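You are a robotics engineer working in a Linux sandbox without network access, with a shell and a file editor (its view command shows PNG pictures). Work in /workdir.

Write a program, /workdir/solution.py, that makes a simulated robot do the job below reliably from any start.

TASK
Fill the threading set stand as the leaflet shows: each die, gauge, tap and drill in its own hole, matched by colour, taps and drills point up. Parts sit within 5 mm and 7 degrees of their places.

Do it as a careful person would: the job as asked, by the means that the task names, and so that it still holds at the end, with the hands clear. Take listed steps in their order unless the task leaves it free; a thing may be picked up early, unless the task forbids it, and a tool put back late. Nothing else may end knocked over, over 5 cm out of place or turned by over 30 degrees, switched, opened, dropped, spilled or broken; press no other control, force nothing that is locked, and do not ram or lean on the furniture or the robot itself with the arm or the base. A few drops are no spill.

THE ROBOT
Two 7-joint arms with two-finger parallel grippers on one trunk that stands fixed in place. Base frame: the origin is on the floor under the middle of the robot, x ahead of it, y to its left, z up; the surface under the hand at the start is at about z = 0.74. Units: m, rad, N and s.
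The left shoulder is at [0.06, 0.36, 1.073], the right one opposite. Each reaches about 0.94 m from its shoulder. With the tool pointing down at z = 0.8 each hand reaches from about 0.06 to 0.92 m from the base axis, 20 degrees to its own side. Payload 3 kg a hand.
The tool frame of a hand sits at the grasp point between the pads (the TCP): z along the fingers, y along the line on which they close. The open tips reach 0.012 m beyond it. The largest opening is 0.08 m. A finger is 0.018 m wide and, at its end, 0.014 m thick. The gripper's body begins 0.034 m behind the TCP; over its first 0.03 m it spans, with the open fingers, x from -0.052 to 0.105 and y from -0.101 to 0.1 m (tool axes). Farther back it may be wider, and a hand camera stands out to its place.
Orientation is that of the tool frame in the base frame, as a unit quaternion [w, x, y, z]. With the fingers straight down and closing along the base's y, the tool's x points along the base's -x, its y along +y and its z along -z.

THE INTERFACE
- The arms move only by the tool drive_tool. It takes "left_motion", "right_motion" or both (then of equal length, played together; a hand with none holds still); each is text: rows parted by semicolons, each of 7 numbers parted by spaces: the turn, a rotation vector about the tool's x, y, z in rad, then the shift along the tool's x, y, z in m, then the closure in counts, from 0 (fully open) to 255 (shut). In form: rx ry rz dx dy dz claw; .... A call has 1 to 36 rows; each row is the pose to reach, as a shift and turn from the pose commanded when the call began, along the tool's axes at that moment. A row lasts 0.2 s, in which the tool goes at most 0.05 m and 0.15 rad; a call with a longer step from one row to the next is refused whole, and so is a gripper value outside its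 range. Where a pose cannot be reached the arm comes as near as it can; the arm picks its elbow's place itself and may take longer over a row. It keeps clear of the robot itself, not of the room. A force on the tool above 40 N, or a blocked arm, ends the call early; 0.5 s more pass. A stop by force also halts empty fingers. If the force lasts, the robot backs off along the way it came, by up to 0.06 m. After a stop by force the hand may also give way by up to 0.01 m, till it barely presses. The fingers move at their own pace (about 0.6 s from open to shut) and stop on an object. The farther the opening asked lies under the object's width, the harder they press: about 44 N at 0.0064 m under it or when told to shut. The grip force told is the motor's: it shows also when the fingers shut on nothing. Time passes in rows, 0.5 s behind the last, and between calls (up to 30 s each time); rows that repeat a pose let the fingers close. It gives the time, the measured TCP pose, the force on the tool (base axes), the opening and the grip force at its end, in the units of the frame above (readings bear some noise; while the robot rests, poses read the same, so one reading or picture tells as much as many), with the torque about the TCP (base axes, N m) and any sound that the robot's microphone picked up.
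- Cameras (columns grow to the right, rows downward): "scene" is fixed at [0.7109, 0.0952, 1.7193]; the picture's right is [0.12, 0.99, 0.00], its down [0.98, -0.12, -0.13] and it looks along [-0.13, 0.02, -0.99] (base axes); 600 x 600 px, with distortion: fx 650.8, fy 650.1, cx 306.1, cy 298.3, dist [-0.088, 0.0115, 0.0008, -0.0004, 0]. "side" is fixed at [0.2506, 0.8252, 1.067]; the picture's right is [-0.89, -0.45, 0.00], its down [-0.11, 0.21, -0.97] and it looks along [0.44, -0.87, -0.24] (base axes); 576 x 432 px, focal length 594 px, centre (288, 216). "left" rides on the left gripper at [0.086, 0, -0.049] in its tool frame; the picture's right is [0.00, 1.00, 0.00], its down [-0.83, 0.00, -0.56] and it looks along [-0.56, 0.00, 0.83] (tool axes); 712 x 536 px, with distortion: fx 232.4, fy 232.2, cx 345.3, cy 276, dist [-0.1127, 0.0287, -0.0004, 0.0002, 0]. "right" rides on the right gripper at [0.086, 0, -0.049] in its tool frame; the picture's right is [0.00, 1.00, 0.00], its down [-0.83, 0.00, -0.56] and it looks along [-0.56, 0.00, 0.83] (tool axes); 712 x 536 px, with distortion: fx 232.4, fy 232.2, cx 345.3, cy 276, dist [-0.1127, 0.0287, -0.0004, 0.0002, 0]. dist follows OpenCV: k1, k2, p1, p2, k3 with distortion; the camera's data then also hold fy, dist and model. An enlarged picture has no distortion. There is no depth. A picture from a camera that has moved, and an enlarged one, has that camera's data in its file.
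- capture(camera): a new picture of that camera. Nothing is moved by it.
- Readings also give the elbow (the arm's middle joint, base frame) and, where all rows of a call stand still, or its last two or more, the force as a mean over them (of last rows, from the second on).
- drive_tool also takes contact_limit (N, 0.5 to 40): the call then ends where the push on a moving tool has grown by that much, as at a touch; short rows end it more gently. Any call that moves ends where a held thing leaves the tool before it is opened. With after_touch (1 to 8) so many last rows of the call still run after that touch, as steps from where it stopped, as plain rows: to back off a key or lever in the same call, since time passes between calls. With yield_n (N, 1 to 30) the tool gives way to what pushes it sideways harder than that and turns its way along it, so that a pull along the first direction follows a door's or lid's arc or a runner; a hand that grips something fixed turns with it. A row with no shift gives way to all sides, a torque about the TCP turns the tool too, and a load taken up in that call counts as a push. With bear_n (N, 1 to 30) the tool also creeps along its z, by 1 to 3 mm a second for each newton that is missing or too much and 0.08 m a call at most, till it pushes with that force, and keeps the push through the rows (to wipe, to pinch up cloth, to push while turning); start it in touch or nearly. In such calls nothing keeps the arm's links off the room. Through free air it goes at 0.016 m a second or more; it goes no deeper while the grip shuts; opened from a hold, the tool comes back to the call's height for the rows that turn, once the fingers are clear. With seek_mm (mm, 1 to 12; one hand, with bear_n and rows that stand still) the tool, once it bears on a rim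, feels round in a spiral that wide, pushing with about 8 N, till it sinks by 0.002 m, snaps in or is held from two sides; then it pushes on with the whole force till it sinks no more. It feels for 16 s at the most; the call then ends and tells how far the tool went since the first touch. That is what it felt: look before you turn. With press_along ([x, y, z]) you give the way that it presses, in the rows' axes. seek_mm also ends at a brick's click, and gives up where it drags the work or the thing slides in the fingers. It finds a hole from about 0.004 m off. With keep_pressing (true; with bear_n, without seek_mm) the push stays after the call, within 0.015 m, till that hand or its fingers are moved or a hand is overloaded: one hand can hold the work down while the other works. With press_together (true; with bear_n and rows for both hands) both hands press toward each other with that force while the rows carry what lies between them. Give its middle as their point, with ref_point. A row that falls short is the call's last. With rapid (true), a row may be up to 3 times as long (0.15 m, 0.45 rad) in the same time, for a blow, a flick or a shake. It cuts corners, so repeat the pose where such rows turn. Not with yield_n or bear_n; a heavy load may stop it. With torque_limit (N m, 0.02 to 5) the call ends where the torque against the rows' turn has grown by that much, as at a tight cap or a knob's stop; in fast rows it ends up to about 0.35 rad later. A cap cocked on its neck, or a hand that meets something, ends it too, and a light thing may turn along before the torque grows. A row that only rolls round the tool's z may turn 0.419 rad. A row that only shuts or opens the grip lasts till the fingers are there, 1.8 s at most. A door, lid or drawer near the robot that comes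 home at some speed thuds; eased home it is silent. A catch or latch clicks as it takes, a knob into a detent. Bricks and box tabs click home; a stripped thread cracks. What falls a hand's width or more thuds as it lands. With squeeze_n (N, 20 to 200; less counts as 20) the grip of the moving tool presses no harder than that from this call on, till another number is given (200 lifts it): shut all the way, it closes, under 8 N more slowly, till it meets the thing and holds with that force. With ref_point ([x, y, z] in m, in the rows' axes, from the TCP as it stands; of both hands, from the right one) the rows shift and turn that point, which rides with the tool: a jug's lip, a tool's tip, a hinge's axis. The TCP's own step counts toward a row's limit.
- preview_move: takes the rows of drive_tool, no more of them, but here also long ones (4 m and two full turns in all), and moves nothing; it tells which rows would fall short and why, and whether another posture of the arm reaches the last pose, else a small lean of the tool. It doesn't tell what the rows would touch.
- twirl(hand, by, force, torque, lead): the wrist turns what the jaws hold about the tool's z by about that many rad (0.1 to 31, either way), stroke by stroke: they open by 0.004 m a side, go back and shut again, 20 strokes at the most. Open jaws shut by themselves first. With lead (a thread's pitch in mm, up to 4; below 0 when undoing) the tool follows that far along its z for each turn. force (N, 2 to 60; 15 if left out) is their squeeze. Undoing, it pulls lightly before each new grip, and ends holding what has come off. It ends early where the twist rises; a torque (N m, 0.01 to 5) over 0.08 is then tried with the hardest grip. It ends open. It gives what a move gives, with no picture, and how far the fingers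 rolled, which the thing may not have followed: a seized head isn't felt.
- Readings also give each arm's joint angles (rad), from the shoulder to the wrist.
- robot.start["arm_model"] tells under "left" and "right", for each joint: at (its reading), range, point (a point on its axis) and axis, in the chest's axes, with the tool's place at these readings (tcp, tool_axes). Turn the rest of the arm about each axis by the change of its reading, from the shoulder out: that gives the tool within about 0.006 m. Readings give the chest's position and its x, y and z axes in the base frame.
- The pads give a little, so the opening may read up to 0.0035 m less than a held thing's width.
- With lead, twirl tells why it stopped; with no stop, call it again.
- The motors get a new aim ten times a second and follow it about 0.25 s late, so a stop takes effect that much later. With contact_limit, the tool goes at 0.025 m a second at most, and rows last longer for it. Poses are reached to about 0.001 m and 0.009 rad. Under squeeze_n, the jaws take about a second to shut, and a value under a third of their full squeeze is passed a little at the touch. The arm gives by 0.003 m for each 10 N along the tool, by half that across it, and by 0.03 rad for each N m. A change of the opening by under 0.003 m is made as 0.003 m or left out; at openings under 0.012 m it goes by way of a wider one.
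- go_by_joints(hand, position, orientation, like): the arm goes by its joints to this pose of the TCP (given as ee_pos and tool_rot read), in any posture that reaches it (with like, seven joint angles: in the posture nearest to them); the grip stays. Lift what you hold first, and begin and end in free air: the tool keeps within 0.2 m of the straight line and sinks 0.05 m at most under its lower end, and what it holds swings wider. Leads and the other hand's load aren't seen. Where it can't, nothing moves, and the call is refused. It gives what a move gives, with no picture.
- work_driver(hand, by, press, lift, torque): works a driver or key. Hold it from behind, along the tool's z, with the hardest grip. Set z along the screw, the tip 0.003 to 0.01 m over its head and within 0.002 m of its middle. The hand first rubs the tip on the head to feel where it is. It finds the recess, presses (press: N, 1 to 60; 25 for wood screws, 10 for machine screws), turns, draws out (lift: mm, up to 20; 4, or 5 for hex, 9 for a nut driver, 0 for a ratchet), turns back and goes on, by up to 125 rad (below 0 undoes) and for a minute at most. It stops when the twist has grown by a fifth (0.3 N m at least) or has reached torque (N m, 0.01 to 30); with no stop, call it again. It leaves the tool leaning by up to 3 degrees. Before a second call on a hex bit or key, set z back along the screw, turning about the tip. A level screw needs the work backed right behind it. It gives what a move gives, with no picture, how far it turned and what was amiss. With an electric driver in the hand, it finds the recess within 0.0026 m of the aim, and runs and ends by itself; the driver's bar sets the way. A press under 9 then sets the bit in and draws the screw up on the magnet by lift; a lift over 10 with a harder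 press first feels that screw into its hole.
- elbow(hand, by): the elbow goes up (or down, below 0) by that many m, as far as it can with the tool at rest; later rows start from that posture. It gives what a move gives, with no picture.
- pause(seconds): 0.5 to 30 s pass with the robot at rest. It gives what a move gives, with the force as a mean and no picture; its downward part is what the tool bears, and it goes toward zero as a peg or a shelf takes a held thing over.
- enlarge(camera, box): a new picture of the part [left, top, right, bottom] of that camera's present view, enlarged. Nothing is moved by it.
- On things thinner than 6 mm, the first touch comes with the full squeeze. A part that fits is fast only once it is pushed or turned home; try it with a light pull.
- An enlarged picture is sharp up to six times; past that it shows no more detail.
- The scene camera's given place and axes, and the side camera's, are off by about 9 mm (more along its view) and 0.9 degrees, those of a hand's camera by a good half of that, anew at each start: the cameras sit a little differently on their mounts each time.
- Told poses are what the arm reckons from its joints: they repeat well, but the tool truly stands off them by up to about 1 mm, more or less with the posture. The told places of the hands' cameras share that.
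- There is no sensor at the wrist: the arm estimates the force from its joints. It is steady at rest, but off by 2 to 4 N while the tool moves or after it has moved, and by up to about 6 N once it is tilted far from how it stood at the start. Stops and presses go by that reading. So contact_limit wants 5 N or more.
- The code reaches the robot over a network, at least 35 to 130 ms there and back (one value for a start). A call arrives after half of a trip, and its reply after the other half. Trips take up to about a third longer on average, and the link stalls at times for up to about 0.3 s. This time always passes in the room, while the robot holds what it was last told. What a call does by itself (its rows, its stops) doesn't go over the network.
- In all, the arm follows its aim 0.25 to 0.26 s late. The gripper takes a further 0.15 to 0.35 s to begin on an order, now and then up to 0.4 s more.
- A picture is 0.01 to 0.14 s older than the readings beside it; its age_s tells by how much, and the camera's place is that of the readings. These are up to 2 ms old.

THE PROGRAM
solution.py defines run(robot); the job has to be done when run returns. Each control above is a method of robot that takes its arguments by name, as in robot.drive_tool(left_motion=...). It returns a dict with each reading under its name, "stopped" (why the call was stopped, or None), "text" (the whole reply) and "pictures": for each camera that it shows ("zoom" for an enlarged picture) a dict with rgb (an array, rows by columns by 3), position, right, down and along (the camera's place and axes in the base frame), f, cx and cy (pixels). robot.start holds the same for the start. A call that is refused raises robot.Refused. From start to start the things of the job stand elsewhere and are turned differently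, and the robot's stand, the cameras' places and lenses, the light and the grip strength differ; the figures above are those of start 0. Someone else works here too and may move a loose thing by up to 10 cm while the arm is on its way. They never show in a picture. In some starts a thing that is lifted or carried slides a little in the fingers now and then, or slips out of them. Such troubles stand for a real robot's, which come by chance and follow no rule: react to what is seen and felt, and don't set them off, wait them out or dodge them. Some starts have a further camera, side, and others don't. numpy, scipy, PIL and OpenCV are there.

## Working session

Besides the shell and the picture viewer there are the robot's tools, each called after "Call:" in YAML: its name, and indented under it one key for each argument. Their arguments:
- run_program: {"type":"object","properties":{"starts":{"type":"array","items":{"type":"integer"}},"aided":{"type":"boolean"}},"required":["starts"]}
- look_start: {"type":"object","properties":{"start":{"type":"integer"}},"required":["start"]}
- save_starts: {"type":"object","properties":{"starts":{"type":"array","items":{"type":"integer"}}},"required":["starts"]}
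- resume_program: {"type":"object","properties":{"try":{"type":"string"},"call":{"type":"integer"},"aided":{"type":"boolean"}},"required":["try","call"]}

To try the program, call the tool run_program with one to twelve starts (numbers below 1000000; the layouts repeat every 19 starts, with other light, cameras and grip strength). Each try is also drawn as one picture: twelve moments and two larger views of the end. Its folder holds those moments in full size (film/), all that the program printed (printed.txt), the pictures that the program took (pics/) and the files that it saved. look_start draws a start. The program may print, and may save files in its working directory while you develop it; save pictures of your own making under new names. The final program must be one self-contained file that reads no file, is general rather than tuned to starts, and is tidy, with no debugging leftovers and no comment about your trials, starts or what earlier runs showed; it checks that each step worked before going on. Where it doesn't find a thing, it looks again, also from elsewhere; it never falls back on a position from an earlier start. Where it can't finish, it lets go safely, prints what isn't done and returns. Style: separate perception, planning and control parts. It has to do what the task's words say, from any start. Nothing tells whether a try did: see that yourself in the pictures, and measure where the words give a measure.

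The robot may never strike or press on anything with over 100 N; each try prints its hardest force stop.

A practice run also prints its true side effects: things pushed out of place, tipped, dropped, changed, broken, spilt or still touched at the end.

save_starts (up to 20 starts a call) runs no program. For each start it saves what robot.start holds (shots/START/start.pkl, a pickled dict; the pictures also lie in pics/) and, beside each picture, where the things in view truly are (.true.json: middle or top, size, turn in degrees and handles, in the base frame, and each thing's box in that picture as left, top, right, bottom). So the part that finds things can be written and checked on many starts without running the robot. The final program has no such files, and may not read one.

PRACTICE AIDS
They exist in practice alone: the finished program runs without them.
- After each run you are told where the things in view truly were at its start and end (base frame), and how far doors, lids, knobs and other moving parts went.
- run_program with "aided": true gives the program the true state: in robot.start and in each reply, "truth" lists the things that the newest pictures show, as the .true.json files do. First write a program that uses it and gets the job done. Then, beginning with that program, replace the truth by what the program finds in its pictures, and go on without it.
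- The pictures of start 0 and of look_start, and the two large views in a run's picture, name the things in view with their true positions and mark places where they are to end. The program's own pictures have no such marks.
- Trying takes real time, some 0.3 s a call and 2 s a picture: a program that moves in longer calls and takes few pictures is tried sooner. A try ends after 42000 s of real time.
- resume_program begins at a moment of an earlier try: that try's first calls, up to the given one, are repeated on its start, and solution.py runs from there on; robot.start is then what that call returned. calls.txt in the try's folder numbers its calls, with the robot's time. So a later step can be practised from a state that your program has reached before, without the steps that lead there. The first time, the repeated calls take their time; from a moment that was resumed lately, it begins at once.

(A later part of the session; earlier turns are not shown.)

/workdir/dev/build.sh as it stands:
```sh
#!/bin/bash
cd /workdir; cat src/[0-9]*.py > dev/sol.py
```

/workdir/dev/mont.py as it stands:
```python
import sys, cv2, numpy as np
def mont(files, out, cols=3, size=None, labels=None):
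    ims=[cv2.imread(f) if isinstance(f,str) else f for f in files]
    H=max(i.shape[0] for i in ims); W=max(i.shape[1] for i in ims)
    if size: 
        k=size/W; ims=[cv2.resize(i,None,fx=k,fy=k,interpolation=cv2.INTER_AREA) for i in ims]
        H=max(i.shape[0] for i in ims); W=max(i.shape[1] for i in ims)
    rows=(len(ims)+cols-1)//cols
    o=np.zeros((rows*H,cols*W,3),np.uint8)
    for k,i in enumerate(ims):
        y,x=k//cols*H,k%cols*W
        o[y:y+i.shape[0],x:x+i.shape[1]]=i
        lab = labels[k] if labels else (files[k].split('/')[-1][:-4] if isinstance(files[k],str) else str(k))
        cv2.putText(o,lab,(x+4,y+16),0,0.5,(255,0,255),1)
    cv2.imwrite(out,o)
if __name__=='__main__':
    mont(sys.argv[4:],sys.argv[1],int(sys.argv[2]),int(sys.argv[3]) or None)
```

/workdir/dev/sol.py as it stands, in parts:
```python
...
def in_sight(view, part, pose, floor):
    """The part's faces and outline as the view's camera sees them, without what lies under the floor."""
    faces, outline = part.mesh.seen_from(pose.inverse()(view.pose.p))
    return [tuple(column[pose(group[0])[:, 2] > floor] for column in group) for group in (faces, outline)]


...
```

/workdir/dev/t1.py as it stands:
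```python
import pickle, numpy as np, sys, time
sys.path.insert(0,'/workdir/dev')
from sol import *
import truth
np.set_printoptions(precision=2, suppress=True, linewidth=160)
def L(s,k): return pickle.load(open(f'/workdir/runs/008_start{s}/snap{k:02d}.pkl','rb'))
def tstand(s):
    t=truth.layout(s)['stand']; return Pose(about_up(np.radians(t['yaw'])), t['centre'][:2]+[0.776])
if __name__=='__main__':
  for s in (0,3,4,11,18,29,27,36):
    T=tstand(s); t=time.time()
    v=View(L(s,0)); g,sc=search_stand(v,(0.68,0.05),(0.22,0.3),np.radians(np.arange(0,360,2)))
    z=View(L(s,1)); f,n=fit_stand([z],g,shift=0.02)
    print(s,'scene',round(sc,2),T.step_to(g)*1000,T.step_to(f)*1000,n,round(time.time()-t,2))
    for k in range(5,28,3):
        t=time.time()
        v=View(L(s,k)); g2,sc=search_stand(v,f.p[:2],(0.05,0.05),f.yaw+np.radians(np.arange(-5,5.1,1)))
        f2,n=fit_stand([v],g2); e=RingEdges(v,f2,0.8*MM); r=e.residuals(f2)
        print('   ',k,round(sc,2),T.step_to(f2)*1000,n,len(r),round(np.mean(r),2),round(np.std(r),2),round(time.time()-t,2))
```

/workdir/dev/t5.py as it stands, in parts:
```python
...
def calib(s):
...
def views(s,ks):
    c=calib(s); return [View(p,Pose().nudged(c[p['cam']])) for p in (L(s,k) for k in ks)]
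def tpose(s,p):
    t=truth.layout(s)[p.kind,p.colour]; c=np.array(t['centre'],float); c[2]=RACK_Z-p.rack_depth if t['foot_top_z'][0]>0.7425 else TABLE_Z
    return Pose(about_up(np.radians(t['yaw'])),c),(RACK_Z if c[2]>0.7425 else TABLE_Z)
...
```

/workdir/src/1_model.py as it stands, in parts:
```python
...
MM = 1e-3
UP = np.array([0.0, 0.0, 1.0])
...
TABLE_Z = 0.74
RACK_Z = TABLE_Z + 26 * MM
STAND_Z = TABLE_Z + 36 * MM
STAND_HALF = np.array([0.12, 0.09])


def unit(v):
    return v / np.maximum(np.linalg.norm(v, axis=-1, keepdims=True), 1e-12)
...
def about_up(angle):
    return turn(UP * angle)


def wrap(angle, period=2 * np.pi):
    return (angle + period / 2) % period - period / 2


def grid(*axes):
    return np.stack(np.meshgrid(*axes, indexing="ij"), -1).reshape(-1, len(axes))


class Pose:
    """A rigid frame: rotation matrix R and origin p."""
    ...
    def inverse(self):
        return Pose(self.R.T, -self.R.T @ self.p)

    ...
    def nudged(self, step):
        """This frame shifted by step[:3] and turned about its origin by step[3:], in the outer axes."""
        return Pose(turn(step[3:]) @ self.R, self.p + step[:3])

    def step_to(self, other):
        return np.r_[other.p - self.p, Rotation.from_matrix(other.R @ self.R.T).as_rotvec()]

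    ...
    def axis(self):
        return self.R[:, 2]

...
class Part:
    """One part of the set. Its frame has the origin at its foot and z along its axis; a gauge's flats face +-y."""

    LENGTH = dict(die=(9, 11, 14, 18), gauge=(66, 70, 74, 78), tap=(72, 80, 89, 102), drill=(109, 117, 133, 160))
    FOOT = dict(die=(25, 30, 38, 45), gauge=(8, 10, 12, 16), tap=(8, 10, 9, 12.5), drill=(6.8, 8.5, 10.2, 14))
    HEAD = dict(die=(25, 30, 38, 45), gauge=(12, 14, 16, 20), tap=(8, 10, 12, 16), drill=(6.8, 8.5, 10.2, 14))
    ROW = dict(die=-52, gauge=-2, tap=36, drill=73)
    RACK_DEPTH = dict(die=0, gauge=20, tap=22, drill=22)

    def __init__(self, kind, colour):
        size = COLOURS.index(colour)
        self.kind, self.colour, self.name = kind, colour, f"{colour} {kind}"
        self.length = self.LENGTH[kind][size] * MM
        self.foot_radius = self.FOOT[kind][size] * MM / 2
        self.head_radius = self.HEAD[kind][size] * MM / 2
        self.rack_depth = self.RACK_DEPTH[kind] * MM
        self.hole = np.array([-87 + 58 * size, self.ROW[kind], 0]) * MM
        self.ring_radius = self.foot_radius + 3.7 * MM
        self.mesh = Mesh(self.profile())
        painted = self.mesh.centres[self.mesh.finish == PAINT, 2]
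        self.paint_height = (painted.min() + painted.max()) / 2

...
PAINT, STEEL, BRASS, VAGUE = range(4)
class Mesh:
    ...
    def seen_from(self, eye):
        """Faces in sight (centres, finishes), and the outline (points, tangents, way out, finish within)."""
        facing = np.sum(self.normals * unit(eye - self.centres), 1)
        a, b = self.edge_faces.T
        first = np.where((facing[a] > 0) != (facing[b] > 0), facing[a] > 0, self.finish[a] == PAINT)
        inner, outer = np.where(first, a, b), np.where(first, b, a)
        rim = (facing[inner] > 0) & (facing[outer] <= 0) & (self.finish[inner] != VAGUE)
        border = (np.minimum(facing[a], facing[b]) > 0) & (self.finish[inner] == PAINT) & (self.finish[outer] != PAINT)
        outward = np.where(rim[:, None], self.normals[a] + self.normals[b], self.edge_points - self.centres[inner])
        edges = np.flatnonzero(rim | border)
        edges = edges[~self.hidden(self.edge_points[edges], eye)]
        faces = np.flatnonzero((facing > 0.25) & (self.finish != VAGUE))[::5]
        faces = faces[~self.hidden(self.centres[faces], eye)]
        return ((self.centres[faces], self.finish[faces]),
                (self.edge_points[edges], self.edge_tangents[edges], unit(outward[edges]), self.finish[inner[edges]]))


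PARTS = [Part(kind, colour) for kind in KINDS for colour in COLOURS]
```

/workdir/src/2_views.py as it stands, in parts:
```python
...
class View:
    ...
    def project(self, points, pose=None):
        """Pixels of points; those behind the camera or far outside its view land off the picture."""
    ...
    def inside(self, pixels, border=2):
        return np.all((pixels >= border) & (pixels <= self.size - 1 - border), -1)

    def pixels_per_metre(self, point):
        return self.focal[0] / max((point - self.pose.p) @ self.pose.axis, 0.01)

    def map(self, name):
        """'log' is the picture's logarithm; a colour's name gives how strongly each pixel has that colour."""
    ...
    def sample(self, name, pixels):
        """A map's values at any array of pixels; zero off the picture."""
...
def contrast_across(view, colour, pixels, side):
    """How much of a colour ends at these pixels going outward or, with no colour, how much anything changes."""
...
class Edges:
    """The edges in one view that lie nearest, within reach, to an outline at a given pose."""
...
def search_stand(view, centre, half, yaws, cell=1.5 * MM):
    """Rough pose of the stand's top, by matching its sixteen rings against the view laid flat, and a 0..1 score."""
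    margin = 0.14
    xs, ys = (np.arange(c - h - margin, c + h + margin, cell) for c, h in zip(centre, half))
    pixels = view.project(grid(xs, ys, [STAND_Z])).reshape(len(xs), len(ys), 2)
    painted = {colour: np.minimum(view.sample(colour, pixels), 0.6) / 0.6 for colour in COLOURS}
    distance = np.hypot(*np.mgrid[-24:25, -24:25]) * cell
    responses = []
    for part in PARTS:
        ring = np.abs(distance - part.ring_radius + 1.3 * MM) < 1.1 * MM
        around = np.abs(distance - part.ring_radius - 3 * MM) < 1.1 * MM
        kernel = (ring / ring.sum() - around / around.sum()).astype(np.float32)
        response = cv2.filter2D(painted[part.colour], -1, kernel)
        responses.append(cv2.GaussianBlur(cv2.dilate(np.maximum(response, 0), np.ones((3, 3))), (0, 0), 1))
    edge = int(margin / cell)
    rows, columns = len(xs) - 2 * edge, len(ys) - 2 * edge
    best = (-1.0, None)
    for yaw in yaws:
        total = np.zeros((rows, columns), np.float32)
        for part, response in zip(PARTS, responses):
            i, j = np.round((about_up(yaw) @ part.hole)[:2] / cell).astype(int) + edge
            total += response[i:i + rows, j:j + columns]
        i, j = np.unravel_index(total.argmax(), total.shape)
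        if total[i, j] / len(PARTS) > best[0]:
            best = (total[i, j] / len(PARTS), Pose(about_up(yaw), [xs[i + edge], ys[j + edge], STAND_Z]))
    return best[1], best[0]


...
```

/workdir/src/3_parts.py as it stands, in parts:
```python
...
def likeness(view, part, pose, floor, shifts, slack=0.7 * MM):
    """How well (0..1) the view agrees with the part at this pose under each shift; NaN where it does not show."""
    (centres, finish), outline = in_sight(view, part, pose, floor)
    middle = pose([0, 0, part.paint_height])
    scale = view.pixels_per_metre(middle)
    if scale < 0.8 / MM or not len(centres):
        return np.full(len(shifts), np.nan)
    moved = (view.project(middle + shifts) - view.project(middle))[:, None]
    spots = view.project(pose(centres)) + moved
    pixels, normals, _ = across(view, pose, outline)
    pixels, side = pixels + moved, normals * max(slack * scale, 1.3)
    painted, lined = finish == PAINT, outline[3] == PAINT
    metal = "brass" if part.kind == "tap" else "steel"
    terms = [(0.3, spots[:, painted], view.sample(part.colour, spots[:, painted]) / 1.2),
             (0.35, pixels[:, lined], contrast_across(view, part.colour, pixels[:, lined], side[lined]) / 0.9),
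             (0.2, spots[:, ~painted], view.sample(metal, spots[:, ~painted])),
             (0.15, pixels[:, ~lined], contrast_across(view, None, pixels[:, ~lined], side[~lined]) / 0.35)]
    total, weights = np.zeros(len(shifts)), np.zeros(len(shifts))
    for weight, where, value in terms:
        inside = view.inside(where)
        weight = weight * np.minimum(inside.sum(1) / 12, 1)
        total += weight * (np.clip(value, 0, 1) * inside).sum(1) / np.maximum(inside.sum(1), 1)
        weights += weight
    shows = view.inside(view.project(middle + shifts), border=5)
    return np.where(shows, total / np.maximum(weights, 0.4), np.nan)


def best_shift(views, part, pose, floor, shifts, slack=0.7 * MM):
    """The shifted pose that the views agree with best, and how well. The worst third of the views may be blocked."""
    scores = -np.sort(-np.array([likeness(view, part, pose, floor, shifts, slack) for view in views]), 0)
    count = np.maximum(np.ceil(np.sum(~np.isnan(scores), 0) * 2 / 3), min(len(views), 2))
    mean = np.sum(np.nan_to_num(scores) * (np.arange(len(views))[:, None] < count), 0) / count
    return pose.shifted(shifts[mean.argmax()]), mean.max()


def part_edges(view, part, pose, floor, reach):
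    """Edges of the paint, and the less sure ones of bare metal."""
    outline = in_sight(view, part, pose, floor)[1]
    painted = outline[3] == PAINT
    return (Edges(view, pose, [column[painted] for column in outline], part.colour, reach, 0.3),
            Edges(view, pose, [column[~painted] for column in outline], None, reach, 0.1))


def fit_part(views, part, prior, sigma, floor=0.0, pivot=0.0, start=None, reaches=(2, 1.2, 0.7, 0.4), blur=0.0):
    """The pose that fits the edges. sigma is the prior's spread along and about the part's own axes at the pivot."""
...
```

View /workdir/v/a.png

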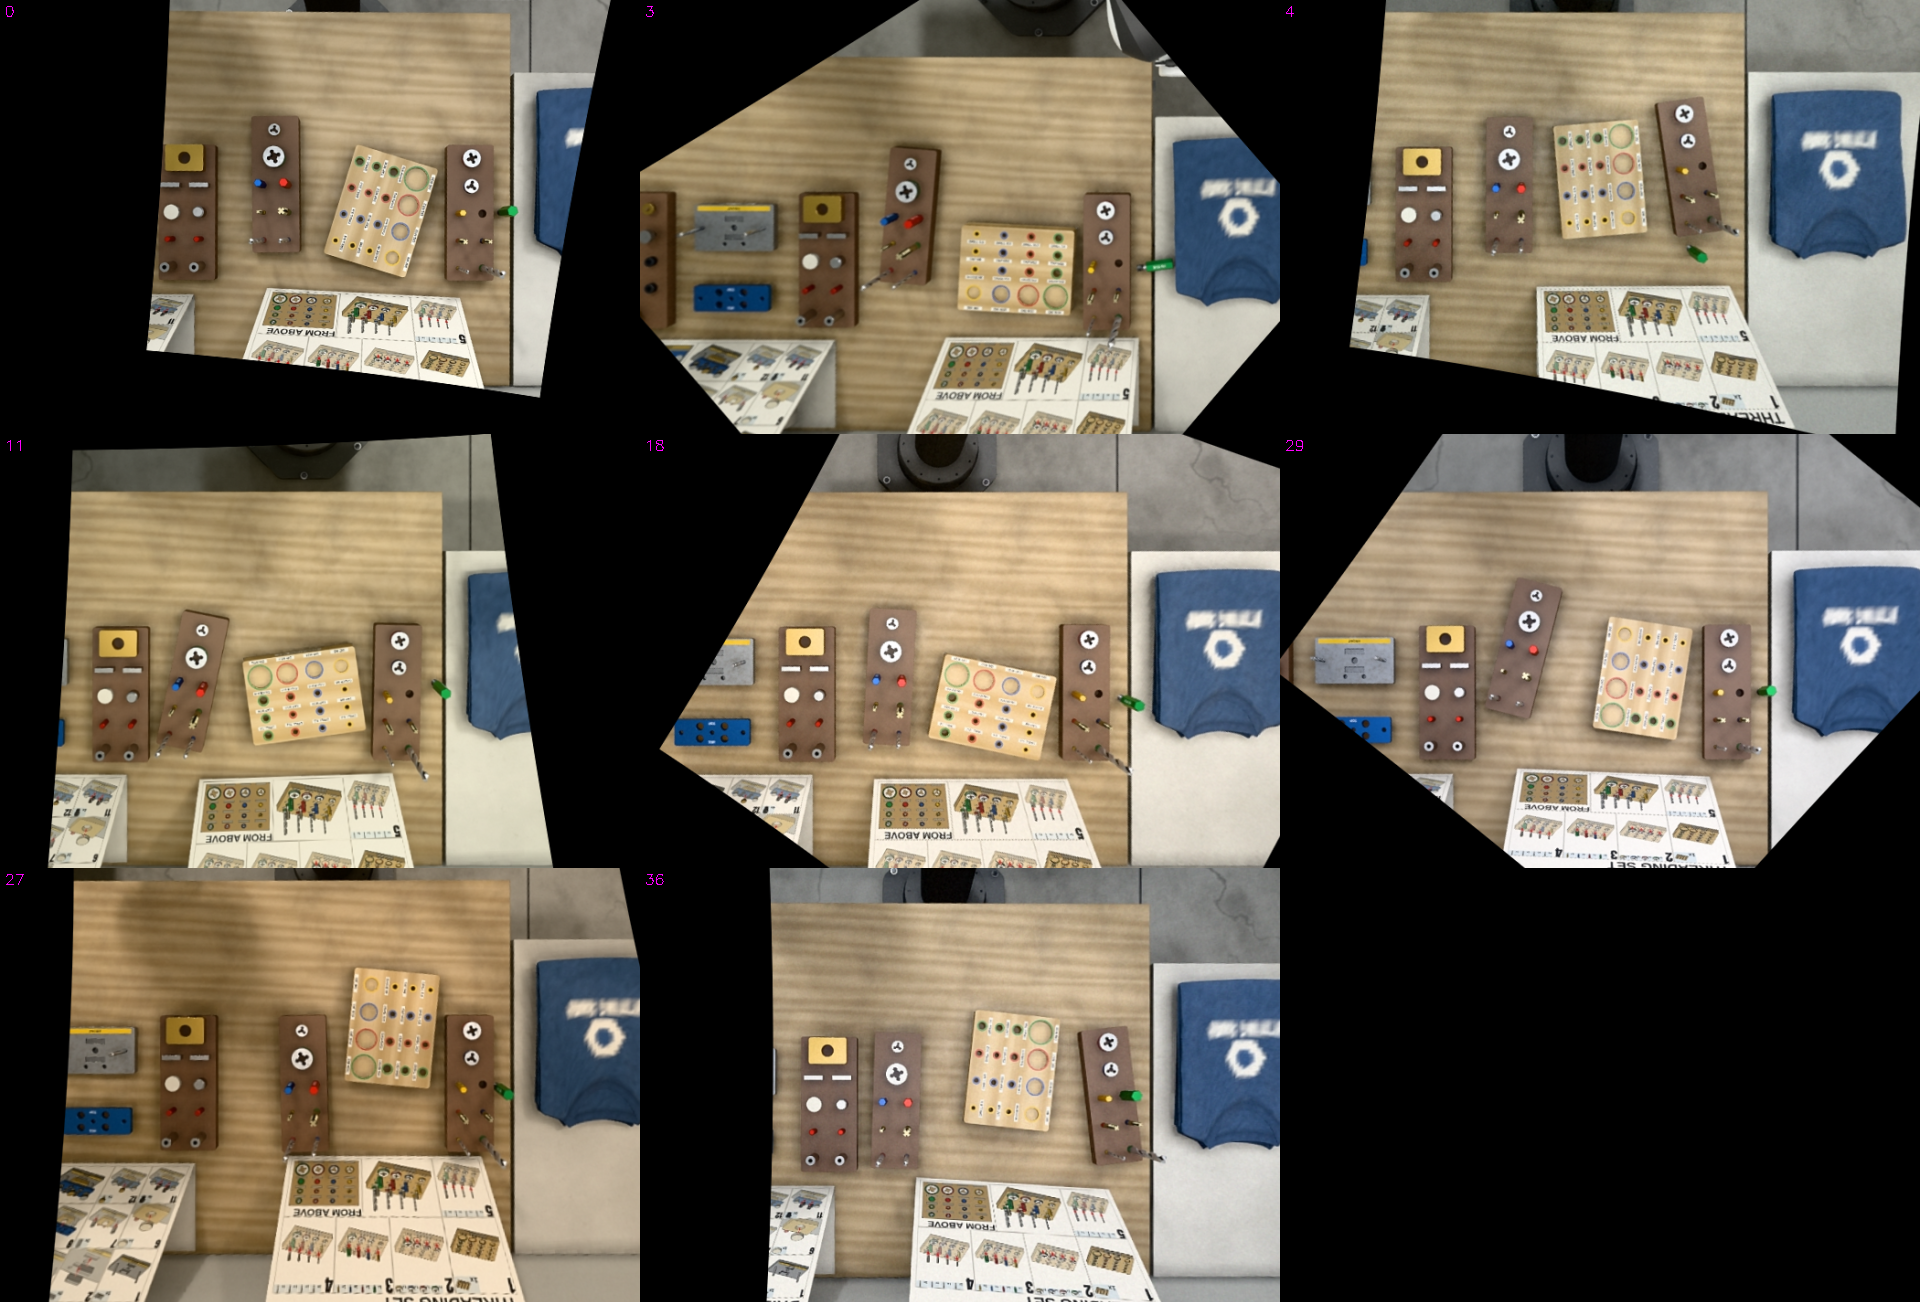

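```bash
cd /workdir/dev; cat > t8.py <<'EOF'
from t5 import *
def find_leaflet(view, stand):
    lines=grid(np.arange(0.08,0.45,0.002),np.radians(np.arange(-15,15.1,1)))
    ys=np.linspace(-0.15,0.15,40)
    def white(off):
        P=np.stack([stand.p[0]+lines[:,:1]+off-np.tan(lines[:,1:])*ys, stand.p[1]+ys+0*lines[:,:1], TABLE_Z+0*ys+0*lines[:,:1]],-1)
        lg=view.sample('log',view.project(P)); return lg[...,2]
    sc=np.clip(white(0.003)-np.maximum(white(-0.003),white(-0.012)),-0.3,0.3).mean(1); k=sc.argmax()
    return Pose(about_up(lines[k,1]),[stand.p[0]+lines[k,0],stand.p[1],TABLE_Z]),sc[k],np.sort(sc[np.abs(lines[:,0]-lines[k,0])>0.01])[-1]
for s in (0,3,4,11,18,29,27,36):
    V=views(s,[0,4,7,10,13,16,19,22,25]); St=Pose(*calib(s)['stand'])
    F,sc,s2=find_leaflet(V[0],St)
    G=grid(np.linspace(-0.12,0.12,80),np.linspace(0.01,0.12,40)); out=[]
    leans=np.arange(0,60,1.)
    for v in V[1:]:
        r=[]
        for lean in np.radians(leans):
            P=F(np.c_[G[:,1]*np.sin(lean),G[:,0],G[:,1]*np.cos(lean)])
            a,b=(w.sample('log',w.project(P))[:,2] for w in (V[0],v))
            r.append(np.corrcoef(a,b)[0,1])
        out.append((int(leans[np.argmax(r)]),round(float(max(r)),2)))
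    print(s,F.p,np.degrees(F.yaw).round(),round(sc,2),round(s2,2),out)
EOF
python3 t8.py
```

```text
0 [0.84 0.13 0.74] -3.0 0.3 0.1 [(27, 0.38), (28, 0.95), (28, 0.63), (29, 0.27), (27, 0.58), (28, 0.96), (56, 0.56), (29, 0.68)]
3 [0.94 0.13 0.74] 0.0 0.3 0.15 [(14, 0.48), (28, 0.97), (30, 0.8), (9, 0.48), (26, 0.68), (28, 0.95), (59, 0.34), (27, 0.82)]
4 [ 0.83 -0.01  0.74] 0.0 0.27 0.15 [(28, 0.58), (28, 0.95), (59, 0.55), (28, 0.55), (28, 0.37), (28, 0.94), (59, 0.5), (27, 0.6)]
11 [ 0.95 -0.04  0.74] 2.0 0.3 0.11 [(27, 0.47), (28, 0.97), (54, 0.62), (0, 0.24), (4, 0.39), (27, 0.96), (31, 0.59), (26, 0.61)]
18 [0.95 0.06 0.74] 0.0 0.3 0.1 [(28, 0.44), (28, 0.98), (59, 0.12), (28, 0.24), (14, 0.53), (28, 0.97), (3, 0.23), (6, 0.51)]
29 [0.94 0.09 0.74] -2.0 0.3 0.25 [(27, 0.49), (27, 0.94), (36, 0.69), (28, 0.48), (7, 0.59), (27, 0.95), (11, 0.23), (27, 0.41)]
27 [0.83 0.15 0.74] -1.0 0.3 0.16 [(30, 0.34), (29, 0.98), (59, 0.21), (29, 0.75), (30, 0.2), (29, 0.94), (4, 0.23), (28, 0.86)]
36 [0.89 0.11 0.74] -4.0 0.3 0.15 [(12, 0.58), (27, 0.95), (22, 0.72), (29, 0.24), (27, 0.54), (28, 0.95), (23, 0.65), (27, 0.73)]
```

```bash
cd /workdir; python3 - <<'EOF'
s=open('src/1_model.py').read()
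s=s.replace('''STAND_Z = TABLE_Z + 36 * MM
''','''STAND_Z = TABLE_Z + 36 * MM
RING_Z = STAND_Z + 0.6 * MM  # the printed rings, where the stand's frame has its origin
''').replace('''STAND_HALF = np.array([0.12, 0.09])
''','''STAND_HALF = np.array([0.12, 0.09])
LEAFLET_SLOPE = 2.0
LEAFLET_TOP = TABLE_Z + 0.28
''')
s=s.replace('''        outward = np.where(rim[:, None], self.normals[a] + self.normals[b], self.edge_points - self.centres[inner])
        edges = np.flatnonzero(rim | border)
''','''        crease = ((np.minimum(facing[a], facing[b]) > 0.15) & (self.finish[a] == PAINT) & (self.finish[b] == PAINT)
                  & (np.sum(self.normals[a] * self.normals[b], 1) < 0.85))
        outward = np.where(rim[:, None], self.normals[a] + self.normals[b], self.edge_points - self.centres[inner])
        within = np.where(crease, VAGUE, self.finish[inner])
        edges = np.flatnonzero(rim | border | crease)
''').replace("self.finish[inner[edges]]))","within[edges]))")
s=s.replace('''    RACK_DEPTH = dict(die=0, gauge=20, tap=22, drill=22)
''','''    RACK_DEPTH = dict(die=0, gauge=20, tap=22, drill=22)
    HOLE_DEPTH = dict(die=5, gauge=20, tap=22, drill=22)
''').replace('''        self.hole = np''','''        self.hole_depth = self.HOLE_DEPTH[kind] * MM
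        self.hole = np''')
open('src/1_model.py','w').write(s)
s=open('src/2_views.py').read()
s=s.replace("[STAND_Z]","[RING_Z]").replace("ys[j + edge], STAND_Z]","ys[j + edge], RING_Z]")
s+='''

def calibrate_mount(sightings, guess):
    """A hand camera's offset from its told place, from (told camera pose, stand pose in the camera) pairs."""
    def stand_at(x):
        return guess.nudged(np.r_[x[6:8], 0, 0, 0, x[8]])

    def residuals(x):
        error, stand = Pose().nudged(x[:6]), stand_at(x)
        return np.concatenate([stand.step_to(told @ error @ seen) / ([0.5 * MM] * 3 + [0.002] * 3)
                               for told, seen in sightings])

    sigma = [6 * MM] * 3 + [0.01] * 3 + [0.05, 0.05, 0.1]
    x = least_squares(lambda x: np.r_[residuals(x), x / sigma], np.zeros(9), x_scale=sigma, loss="soft_l1").x
    return Pose().nudged(x[:6]), stand_at(x), np.abs(residuals(x)).max()


def level(stand):
    """A pose of the stand with its tilt and height put right."""
    return Pose(about_up(stand.yaw), [stand.p[0], stand.p[1], RING_Z])


# ======================================================================================================
# Perception: the surroundings
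# ======================================================================================================

CELL = 2 * MM
MAP_X, MAP_Y = np.arange(0.1, 1.2, CELL), np.arange(-0.8, 0.8, CELL)
MAP_POINTS = grid(MAP_X, MAP_Y, [TABLE_Z]).reshape(len(MAP_X), len(MAP_Y), 3)


def cell_of(points):
    i = np.clip(np.rint((points[..., 0] - MAP_X[0]) / CELL).astype(int), 0, len(MAP_X) - 1)
    j = np.clip(np.rint((points[..., 1] - MAP_Y[0]) / CELL).astype(int), 0, len(MAP_Y) - 1)
    return i, j


def disc(radius):
    size = 2 * int(round(radius / CELL)) + 1
    return cv2.getStructuringElement(cv2.MORPH_ELLIPSE, (size, size))


def find_leaflet(view, stand):
    """Frame on the line behind the stand where the white leaflet meets the table; its x points away."""
    ahead, skew = grid(np.arange(0.08, 0.5, CELL), np.radians(np.arange(-15, 16))).T[:, :, None]
    along = np.linspace(-0.15, 0.15, 40)

    def whiteness(offset):
        x = stand.p[0] + ahead + offset - np.tan(skew) * along
        points = np.stack(np.broadcast_arrays(x, stand.p[1] + along, TABLE_Z), -1)
        return view.sample("log", view.project(points))[..., 2]

    score = np.clip(whiteness(3 * MM) - np.maximum(whiteness(-3 * MM), whiteness(-12 * MM)), -0.3, 0.3).mean(1)
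    nearest = ahead[score >= 0.75 * score.max(), 0].min()
    best = np.argmax(score * (ahead[:, 0] < nearest + 15 * MM))
    return Pose(about_up(skew[best, 0]), [stand.p[0] + ahead[best, 0], stand.p[1], TABLE_Z])


def map_ground(view, stand, leaflet, own_spots):
    """Heights of what lies about, the stand and its parts left out: table, racks, other things and the leaflet."""
    def tint(z):
        log = view.sample("log", view.project(MAP_POINTS + UP * (z - TABLE_Z)))
        return np.stack([log[..., 0] - log[..., 1], log[..., 1] - log[..., 2]], -1), log[..., 1]

    def smooth(mask):
        return cv2.medianBlur(mask.astype(np.uint8), 11) > 0

    hue, light = tint(TABLE_Z)
    near = (np.linalg.norm(MAP_POINTS - stand.p, axis=-1) < 0.4) & (light > 0) & (hue[..., 1] > 0.1)
    wood_hue, wood_light = np.median(hue[near], 0), np.median(light[near])
    wood = smooth((np.abs(hue - wood_hue) < [0.06, 0.14]).all(-1))
    hue, light = tint(RACK_Z)
    hue -= wood_hue
    brown = smooth((hue[..., 0] > 0.04) & (hue[..., 0] - hue[..., 1] > 0.1) & (light < wood_light - 0.15))
    brown = cv2.morphologyEx(brown.astype(np.uint8), cv2.MORPH_OPEN, disc(12 * MM))
    ground = np.where(wood, TABLE_Z, TABLE_Z + 35 * MM).astype(np.float32)
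    ground = cv2.morphologyEx(ground, cv2.MORPH_OPEN, disc(26 * MM))
    ground[covered_by_stand(stand, 20 * MM)] = TABLE_Z
    racks = [cv2.minAreaRect(outline) for outline in cv2.findContours(brown, cv2.RETR_EXTERNAL, cv2.CHAIN_APPROX_SIMPLE)[0]]
    masks = [cv2.fillConvexPoly(np.zeros_like(brown), np.int32(np.rint(cv2.boxPoints(rack))), 1) for rack in racks]
    for mask in masks:
        ground[cv2.dilate(mask, disc(16 * MM)) > 0] = TABLE_Z
    for mask in masks:
        ours = any(mask[cell_of(spot)] for spot in own_spots)
        ground[mask > 0] = RACK_Z if ours else RACK_Z + 46 * MM
    behind = leaflet.inverse()(MAP_POINTS)[..., 0]
    return np.maximum(ground, np.minimum(TABLE_Z + LEAFLET_SLOPE * behind, LEAFLET_TOP)).astype(np.float32)


def covered_by_stand(stand, margin=0.0):
    return (np.abs(stand.inverse()(MAP_POINTS)[..., :2]) < STAND_HALF + margin).all(-1)
'''
open('src/2_views.py','w').write(s)
s=open('src/3_parts.py').read()
s=s.replace('''    painted, lined = finish == PAINT, outline[3] == PAINT
''','''    painted, lined, bare = finish == PAINT, outline[3] == PAINT, np.isin(outline[3], (STEEL, BRASS))
''').replace("pixels[:, ~lined], contrast_across(view, None, pixels[:, ~lined], side[~lined])","pixels[:, bare], contrast_across(view, None, pixels[:, bare], side[bare])")
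s=s.replace('''    return (Edges(view, pose, [column[painted] for column in outline], part.colour, reach, 0.3),
            Edges(view, pose, [column[~painted] for column in outline], None, reach, 0.1))''','''    return (Edges(view, pose, [column[painted] for column in outline], part.colour, reach, 0.3),
            Edges(view, pose, [column[~painted] for column in outline], None, reach, 0.08))''')
s+='''

class Sighting:
    """Where a part is: its pose, the level under which it is hidden in a hole, and how well the pictures agree."""

    def __init__(self, pose, floor, score=1.0):
        self.pose, self.floor, self.score = pose, floor, score

    @property
    def upright(self):
        return self.pose.axis[2] > 0.9


def square(half, step):
    steps = np.arange(-half, half + step / 2, step)
    return grid(steps, steps, [0])


def refine(views, part, guess, sigma, half=2 * MM, blur=0.0):
    """A sighting near a guessed one: the best shift (and a gauge's best spin), then the fit to the edges."""
    spins = np.radians([0, 15, 30, 45] if part.kind == "gauge" else [0])
    pose = guess.pose
    if half > 3 * MM:
        pose, _ = best_shift(views, part, pose, guess.floor, square(half, 1.5 * MM), 1.5 * MM)
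    pose, _ = max((best_shift(views, part, pose @ Pose(about_up(spin)), guess.floor, square(1.5 * MM, 0.5 * MM))
                   for spin in spins), key=lambda found: found[1])
    sigma = list(sigma) + [0.3 if part.kind == "gauge" else 1e-4]
    pose = fit_part(views, part, pose, sigma, guess.floor, part.paint_height, reaches=(1.5, 1, 0.6, 0.4), blur=blur)
    return Sighting(pose, guess.floor, best_shift(views, part, pose, guess.floor, np.zeros((1, 3)))[1])


class Search:
    """Looks for parts in a set of views, within a rectangle of the table."""

    STEP = 1.5 * MM
    ENOUGH = 0.55

    def __init__(self, views, low, high):
        self.views = views
        self.xs, self.ys = (np.arange(a, b, self.STEP) for a, b in zip(low, high))
        self._flat = {}

    def flat(self, name, z):
        """The mean of a colour map over the views, laid flat at height z."""
        z = round(z / (2 * MM)) * 2 * MM
        if (name, z) not in self._flat:
            size = (len(self.ys), len(self.xs))
            total, count = np.zeros(size[::-1], np.float32), np.zeros(size[::-1], np.float32)
            for view in self.views:
                if view.dist.any():
                    continue
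                origin = np.array([self.xs[0], self.ys[0], z]) - view.pose.p
                lens = np.array([[view.focal[0], 0, view.centre[0]], [0, view.focal[1], view.centre[1]], [0, 0, 1]])
                matrix = lens @ view.pose.R.T @ np.column_stack([[0, self.STEP, 0], [self.STEP, 0, 0], origin])
                laid = cv2.warpPerspective(view.map(name), matrix, size, flags=cv2.INTER_LINEAR | cv2.WARP_INVERSE_MAP,
                                           borderValue=-1e3)
                depth = (matrix[2, 0] * np.arange(size[0]) + matrix[2, 2])[None] + matrix[2, 1] * np.arange(size[1])[:, None]
                shows = (laid >= 0) & (depth > 0) & (depth < view.focal[0] * MM)
                total += np.minimum(laid, 2) * shows
                count += shows
            self._flat[name, z] = total / np.maximum(count, 2)
        return self._flat[name, z]

    def spots(self, response, least, count):
        """Places (x, y) of a response's highest peaks."""
        response = cv2.GaussianBlur(response, (0, 0), 1)
        i, j = np.nonzero((response >= cv2.dilate(response, np.ones((15, 15)))) & (response > least))
        order = np.argsort(-response[i, j])[:count]
        return np.c_[self.xs[i[order]], self.ys[j[order]]]

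    def paint_spots(self, colour, heights, count):
        paint = np.min([self.flat(colour, z) for z in heights], 0)
        return self.spots(cv2.morphologyEx(paint, cv2.MORPH_TOPHAT, np.ones((21, 21))), 0.35, count)

    def upright_guesses(self, part, floor, sunk):
        foot = floor - sunk
        if part.kind == "die":
            distance = np.hypot(*np.mgrid[-24:25, -24:25]) * self.STEP / part.foot_radius
            face, around = np.abs(distance - 0.82) < 0.13, np.abs(distance - 1.25) < 0.17
            kernel = (face / face.sum() - around / around.sum()).astype(np.float32)
            spots = self.spots(cv2.filter2D(self.flat("steel", foot + part.length), -1, kernel), 0.2, 5)
        else:
            offsets = (-16 * MM, 0, 16 * MM) if part.kind == "gauge" else (0,)
            spots = self.paint_spots(part.colour, [foot + part.paint_height + offset for offset in offsets], 8)
        return [Sighting(Pose(p=[x, y, foot]), floor) for x, y in spots]

    def showing(self, point):
        """The few views that show a point most sharply."""
        views = [view for view in self.views if view.inside(view.project(point), border=8)]
        return sorted(views, key=lambda view: -view.pixels_per_metre(point))[:7]

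    def best_of(self, part, guesses, sigma):
        rough = []
        for guess in guesses:
            views = self.showing(guess.pose([0, 0, part.paint_height]))
            if len(views) >= 2:
                pose, score = best_shift(views, part, guess.pose, guess.floor, square(3 * MM, 1.5 * MM), 1.2 * MM)
                rough.append((score, views, Sighting(pose, guess.floor)))
        rough.sort(key=lambda found: -found[0])
        found = [refine(views, part, guess, sigma, blur=0.3 * MM) for score, views, guess in rough[:2] if score > 0.35]
        return max(found, key=lambda sighting: sighting.score, default=Sighting(None, None, 0.0))

    def standing(self, part):
        guesses = self.upright_guesses(part, RACK_Z, part.rack_depth) + self.upright_guesses(part, TABLE_Z, 0)
        return self.best_of(part, guesses, [2 * MM, 2 * MM, 0.2 * MM, 0.002, 0.002])
'''
open('src/3_parts.py','w').write(s)
EOF
sed -i 's/\[0.776\]/[RING_Z]/' dev/t1.py; rm dev/cal*.pkl; dev/build.sh; cat > dev/t9.py <<'EOF'
from t5 import *
ims=[]
for s in (0,3,4,11,18,29,27,36):
    V=views(s,[k for k in range(28) if k not in (0,4,7,10,13,16,19,22,25)]); St=Pose(*calib(s)['stand']); t=time.time()
    S=Search(V,St.p[:2]-[0.35,0.45],St.p[:2]+[0.25,0.45]); out=[]; own=[]
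    for p in PARTS:
        f=S.standing(p); P,fl=tpose(s,p)
        if f.pose is None: out.append(p.name+' none'); continue
        e=P.step_to(f.pose); own.append(f.pose.p)
        out.append('%.2f'%f.score+(' %s %s'%(p.name,e[:3]*1000) if np.linalg.norm(e[:3])>0.002 else '')+('(%d)'%np.degrees(wrap(e[5],np.pi/3)) if p.kind=='gauge' else ''))
    v=views(s,[0])[0]; F=find_leaflet(v,St); g=map_ground(v,St,F,own)
    print(s,round(time.time()-t,1),' '.join(out),F.p[0].round(3))
    ims.append(cv2.applyColorMap(np.uint8(np.clip((g-0.74)/0.1,0,1)*255),cv2.COLORMAP_VIRIDIS))
mont(ims,'/workdir/v/a.png',4,400,[str(s) for s in (0,3,4,11,18,29,27,36)])
EOF
cd dev; python3 t9.py
```

```text
0 4.6 0.75 0.71 0.76 0.70 0.99(0) 0.86(6) 0.94(-1) 0.82(-1) 0.68 0.69 0.76 0.67 0.77 0.69 0.75 0.73 0.84
3 4.8 0.34 yellow die [158.47 418.48   0.04] 0.67 0.70 0.74 0.99(2) 0.80(2) 0.96 red gauge [-1.4   1.45 -0.09](1) 0.45 green gauge [-15.21  -4.83   5.87](3) 0.67 yellow tap [-0.43  1.29 -3.56] 0.72 0.74 0.71 0.79 0.67 blue drill [ 37.55 436.29  -0.05] 0.73 red drill [-1.06  1.98 -0.42] 0.79 0.937
4 4.5 0.54 0.68 0.69 0.74 0.99(7) 0.90(7) 0.95(2) 0.74(14) 0.67 0.55 blue tap [ -13.04 -449.37   -4.11] 0.77 0.76 0.81 0.74 0.72 0.55 green drill [ 61.87 -35.58  -4.22] 0.825
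11 4.5 0.60 0.58 0.64 0.71 0.97(-12) 0.76(7) 0.95(0) 0.85(0) 0.67 0.67 0.71 0.65 green tap [ 77.28 449.05  -0.74] 0.65 yellow drill [ 0.88  0.94 -2.02] 0.61 blue drill [-37.64 462.2   -0.82] 0.63 0.68 0.947
18 4.7 0.61 0.55 0.69 0.64 0.99(-8) 0.81(8) 0.96(2) 0.86(0) 0.67 0.68 0.73 0.67 0.72 0.66 blue drill [-25.37 424.63  -0.7 ] 0.73 0.73 0.953
29 4.3 0.63 blue die none red die none 0.66 0.99(-8) 0.89(9) 0.98(0) 0.80(0) 0.63 0.71 0.69 0.48 green tap [ 32.07 502.78  -4.36] 0.77 0.72 blue drill [ 33.25 468.93  -0.82] 0.71 0.52 green drill [-121.81   49.01   -4.62] 0.943
27 4.1 0.66 0.62 0.74 0.74 1.00(-2) 0.80(-4) 0.95(3) 0.75 green gauge [-0.5  -0.88  5.65](5) 0.57 yellow tap [-59.08 350.2   -1.12] 0.70 0.70 0.75 0.56 yellow drill [-117.66   -4.46   -0.99] 0.68 blue drill [-57.28 351.21  -0.42] 0.66 red drill [-57.96 351.07   0.21] 0.71 green drill [ -57.06 -353.75    0.18] 0.828
36 4.2 0.54 0.72 0.77 0.71 0.99(4) 0.88(-9) 0.93(-2) 0.73 green gauge [-2.45 -4.67  1.44](26) 0.60 0.56 blue tap [  71.97 -471.33    0.15] 0.74 0.74 0.78 0.83 0.83 0.63 0.889
```

View /workdir/v/a.png

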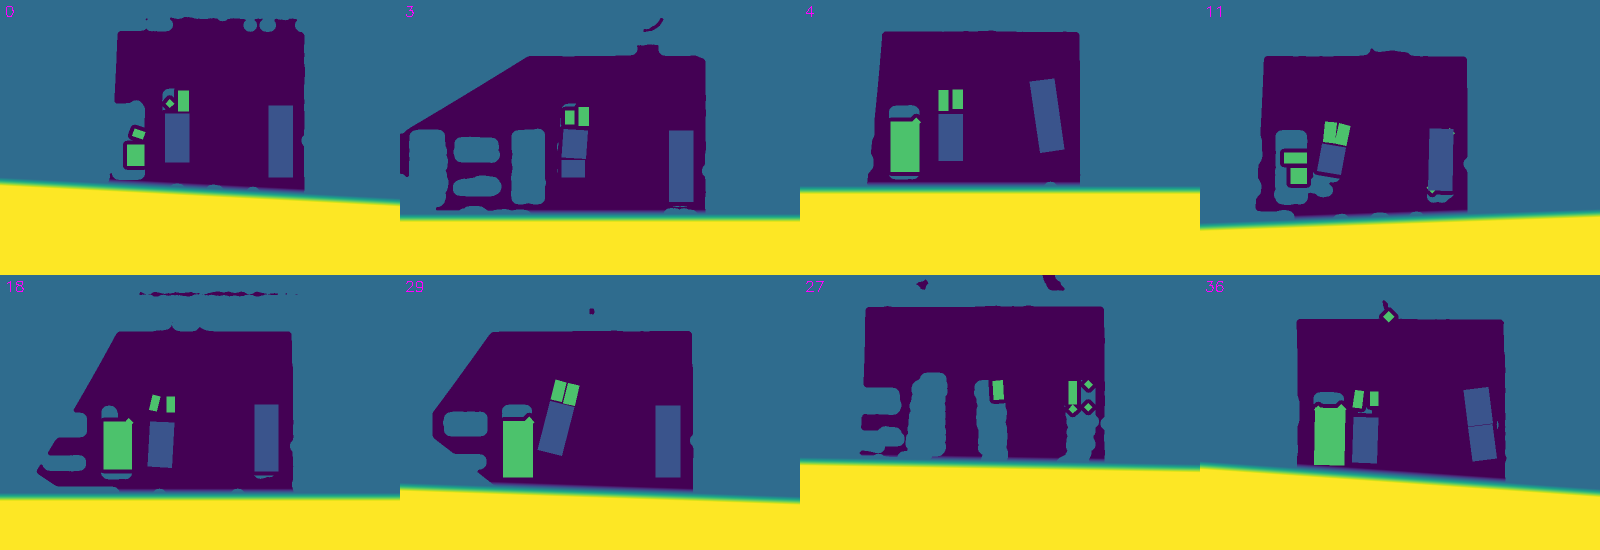

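```bash
cd /workdir/dev; cat > t10.py <<'EOF'
from t5 import *
import matplotlib; matplotlib.use('Agg'); import matplotlib.pyplot as plt
EOF
python3 t10.py 2>&1 | tail -1; cat > t10.py <<'EOF'
from t5 import *
for s in (0,3,4,11,18,29,27,36):
  for nm,ks in (('scene',[2,3]),('left',[6,9,12,15]),('right',[18,21,24,27])):
    V=views(s,ks); acc={}
    for p in PARTS:
        P,fl=tpose(s,p)
        if p.kind=='gauge': continue
        for v in V:
            (c,fin),o=in_sight(v,p,P,fl); c=c[fin!=PAINT]
            if p.kind=='die': c=c[c[:,2]>p.length-1e-4]
            px=v.project(P(c)); px=px[v.inside(px)]
            if len(px)<10: continue
            lg=v.sample('log',px); acc.setdefault(p.kind,[]).append(np.median(np.c_[lg[:,0]-lg[:,1],lg[:,1]-lg[:,2]],0))
    St=Pose(*calib(s)['stand']); w=views(s,[ks[0]-1])[0]; px=w.project(St(grid(np.arange(-.1,.1,.004),np.arange(-.08,.08,.004),[0]))); lg=w.sample('log',px[w.inside(px)])
    print(s,nm,'stand',np.median(np.c_[lg[:,0]-lg[:,1],lg[:,1]-lg[:,2]],0),*[f"{k} {np.median(a,0)} {np.percentile(np.array(a)[:,1],[10,90])}" for k,a in acc.items()])
EOF
python3 t10.py
```

```text
ModuleNotFoundError: No module named 'matplotlib'
0 scene stand [0.12 0.26] tap [0.11 0.33] [0.25 0.4 ] drill [0.11 0.13] [0.13 0.13]
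0 left stand [0.14 0.33] tap [0.18 0.47] [0.4  0.59] drill [0.11 0.16] [0.1  0.25]
0 right stand [0.15 0.33] tap [0.21 0.54] [0.43 0.7 ] drill [0.14 0.24] [0.17 0.28]
3 scene stand [0.13 0.31] tap [0.17 0.47] [0.4  0.59] drill [0.11 0.13] [0.1  0.17]
3 left stand [0.13 0.32] tap [0.17 0.5 ] [0.4  0.55] drill [0.07 0.12] [0.08 0.19]
3 right stand [0.16 0.33] tap [0.19 0.5 ] [0.42 0.66] drill [0.16 0.26] [0.21 0.32]
4 scene stand [0.1  0.24] tap [0.13 0.38] [0.25 0.47] drill [0.09 0.14] [0.14 0.14]
4 left stand [0.1 0.3] tap [0.13 0.43] [0.39 0.54] drill [0.05 0.13] [0.06 0.17]
4 right stand [0.07 0.26] tap [0.1  0.46] [0.41 0.63] drill [0.07 0.16] [0.14 0.22]
11 scene stand [0.14 0.33] tap [0.23 0.61] [0.49 0.72] drill [0.14 0.23] [0.21 0.24]
11 left stand [0.16 0.38] tap [0.22 0.52] [0.46 0.61] drill [0.13 0.26] [0.19 0.31]
11 right stand [0.18 0.38] tap [0.25 0.59] [0.48 0.7 ] drill [0.18 0.27] [0.21 0.36]
18 scene stand [0.14 0.26] tap [0.2  0.43] [0.28 0.44] drill [0.14 0.15] [0.12 0.18]
18 left stand [0.18 0.36] tap [0.25 0.51] [0.46 0.64] drill [0.16 0.2 ] [0.16 0.25]
18 right stand [0.13 0.32] tap [0.15 0.53] [0.47 0.62] drill [0.13 0.24] [0.19 0.29]
29 scene stand [0.11 0.19] tap [0.1  0.23] [0.16 0.29] drill [0.1  0.06] [0.06 0.06]
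29 left stand [0.08 0.19] tap [0.06 0.27] [0.24 0.38] drill [ 0.03 -0.  ] [-0.03  0.07]
29 right stand [0.09 0.21] tap [0.1  0.38] [0.26 0.5 ] drill [0.07 0.05] [-0.07  0.11]
27 scene stand [0.2  0.36] tap [0.34 1.  ] [1. 1.]
27 left stand [0.18 0.39] tap [0.22 0.64] [0.6  0.98] drill [0.1  0.16] [0.16 0.16]
27 right stand [0.13 0.37] tap [0.23 1.02] [0.78 1.24] drill [0.13 0.33] [0.33 0.33]
36 scene stand [0.12 0.21] tap [0.13 0.32] [0.2  0.46]
36 left stand [0.13 0.24] tap [0.18 0.32] [0.18 0.56] drill [0.11 0.05] [0.02 0.18]
36 right stand [0.08 0.2 ] tap [0.13 0.36] [0.17 0.68] drill [0.07 0.05] [0.04 0.1 ]
```

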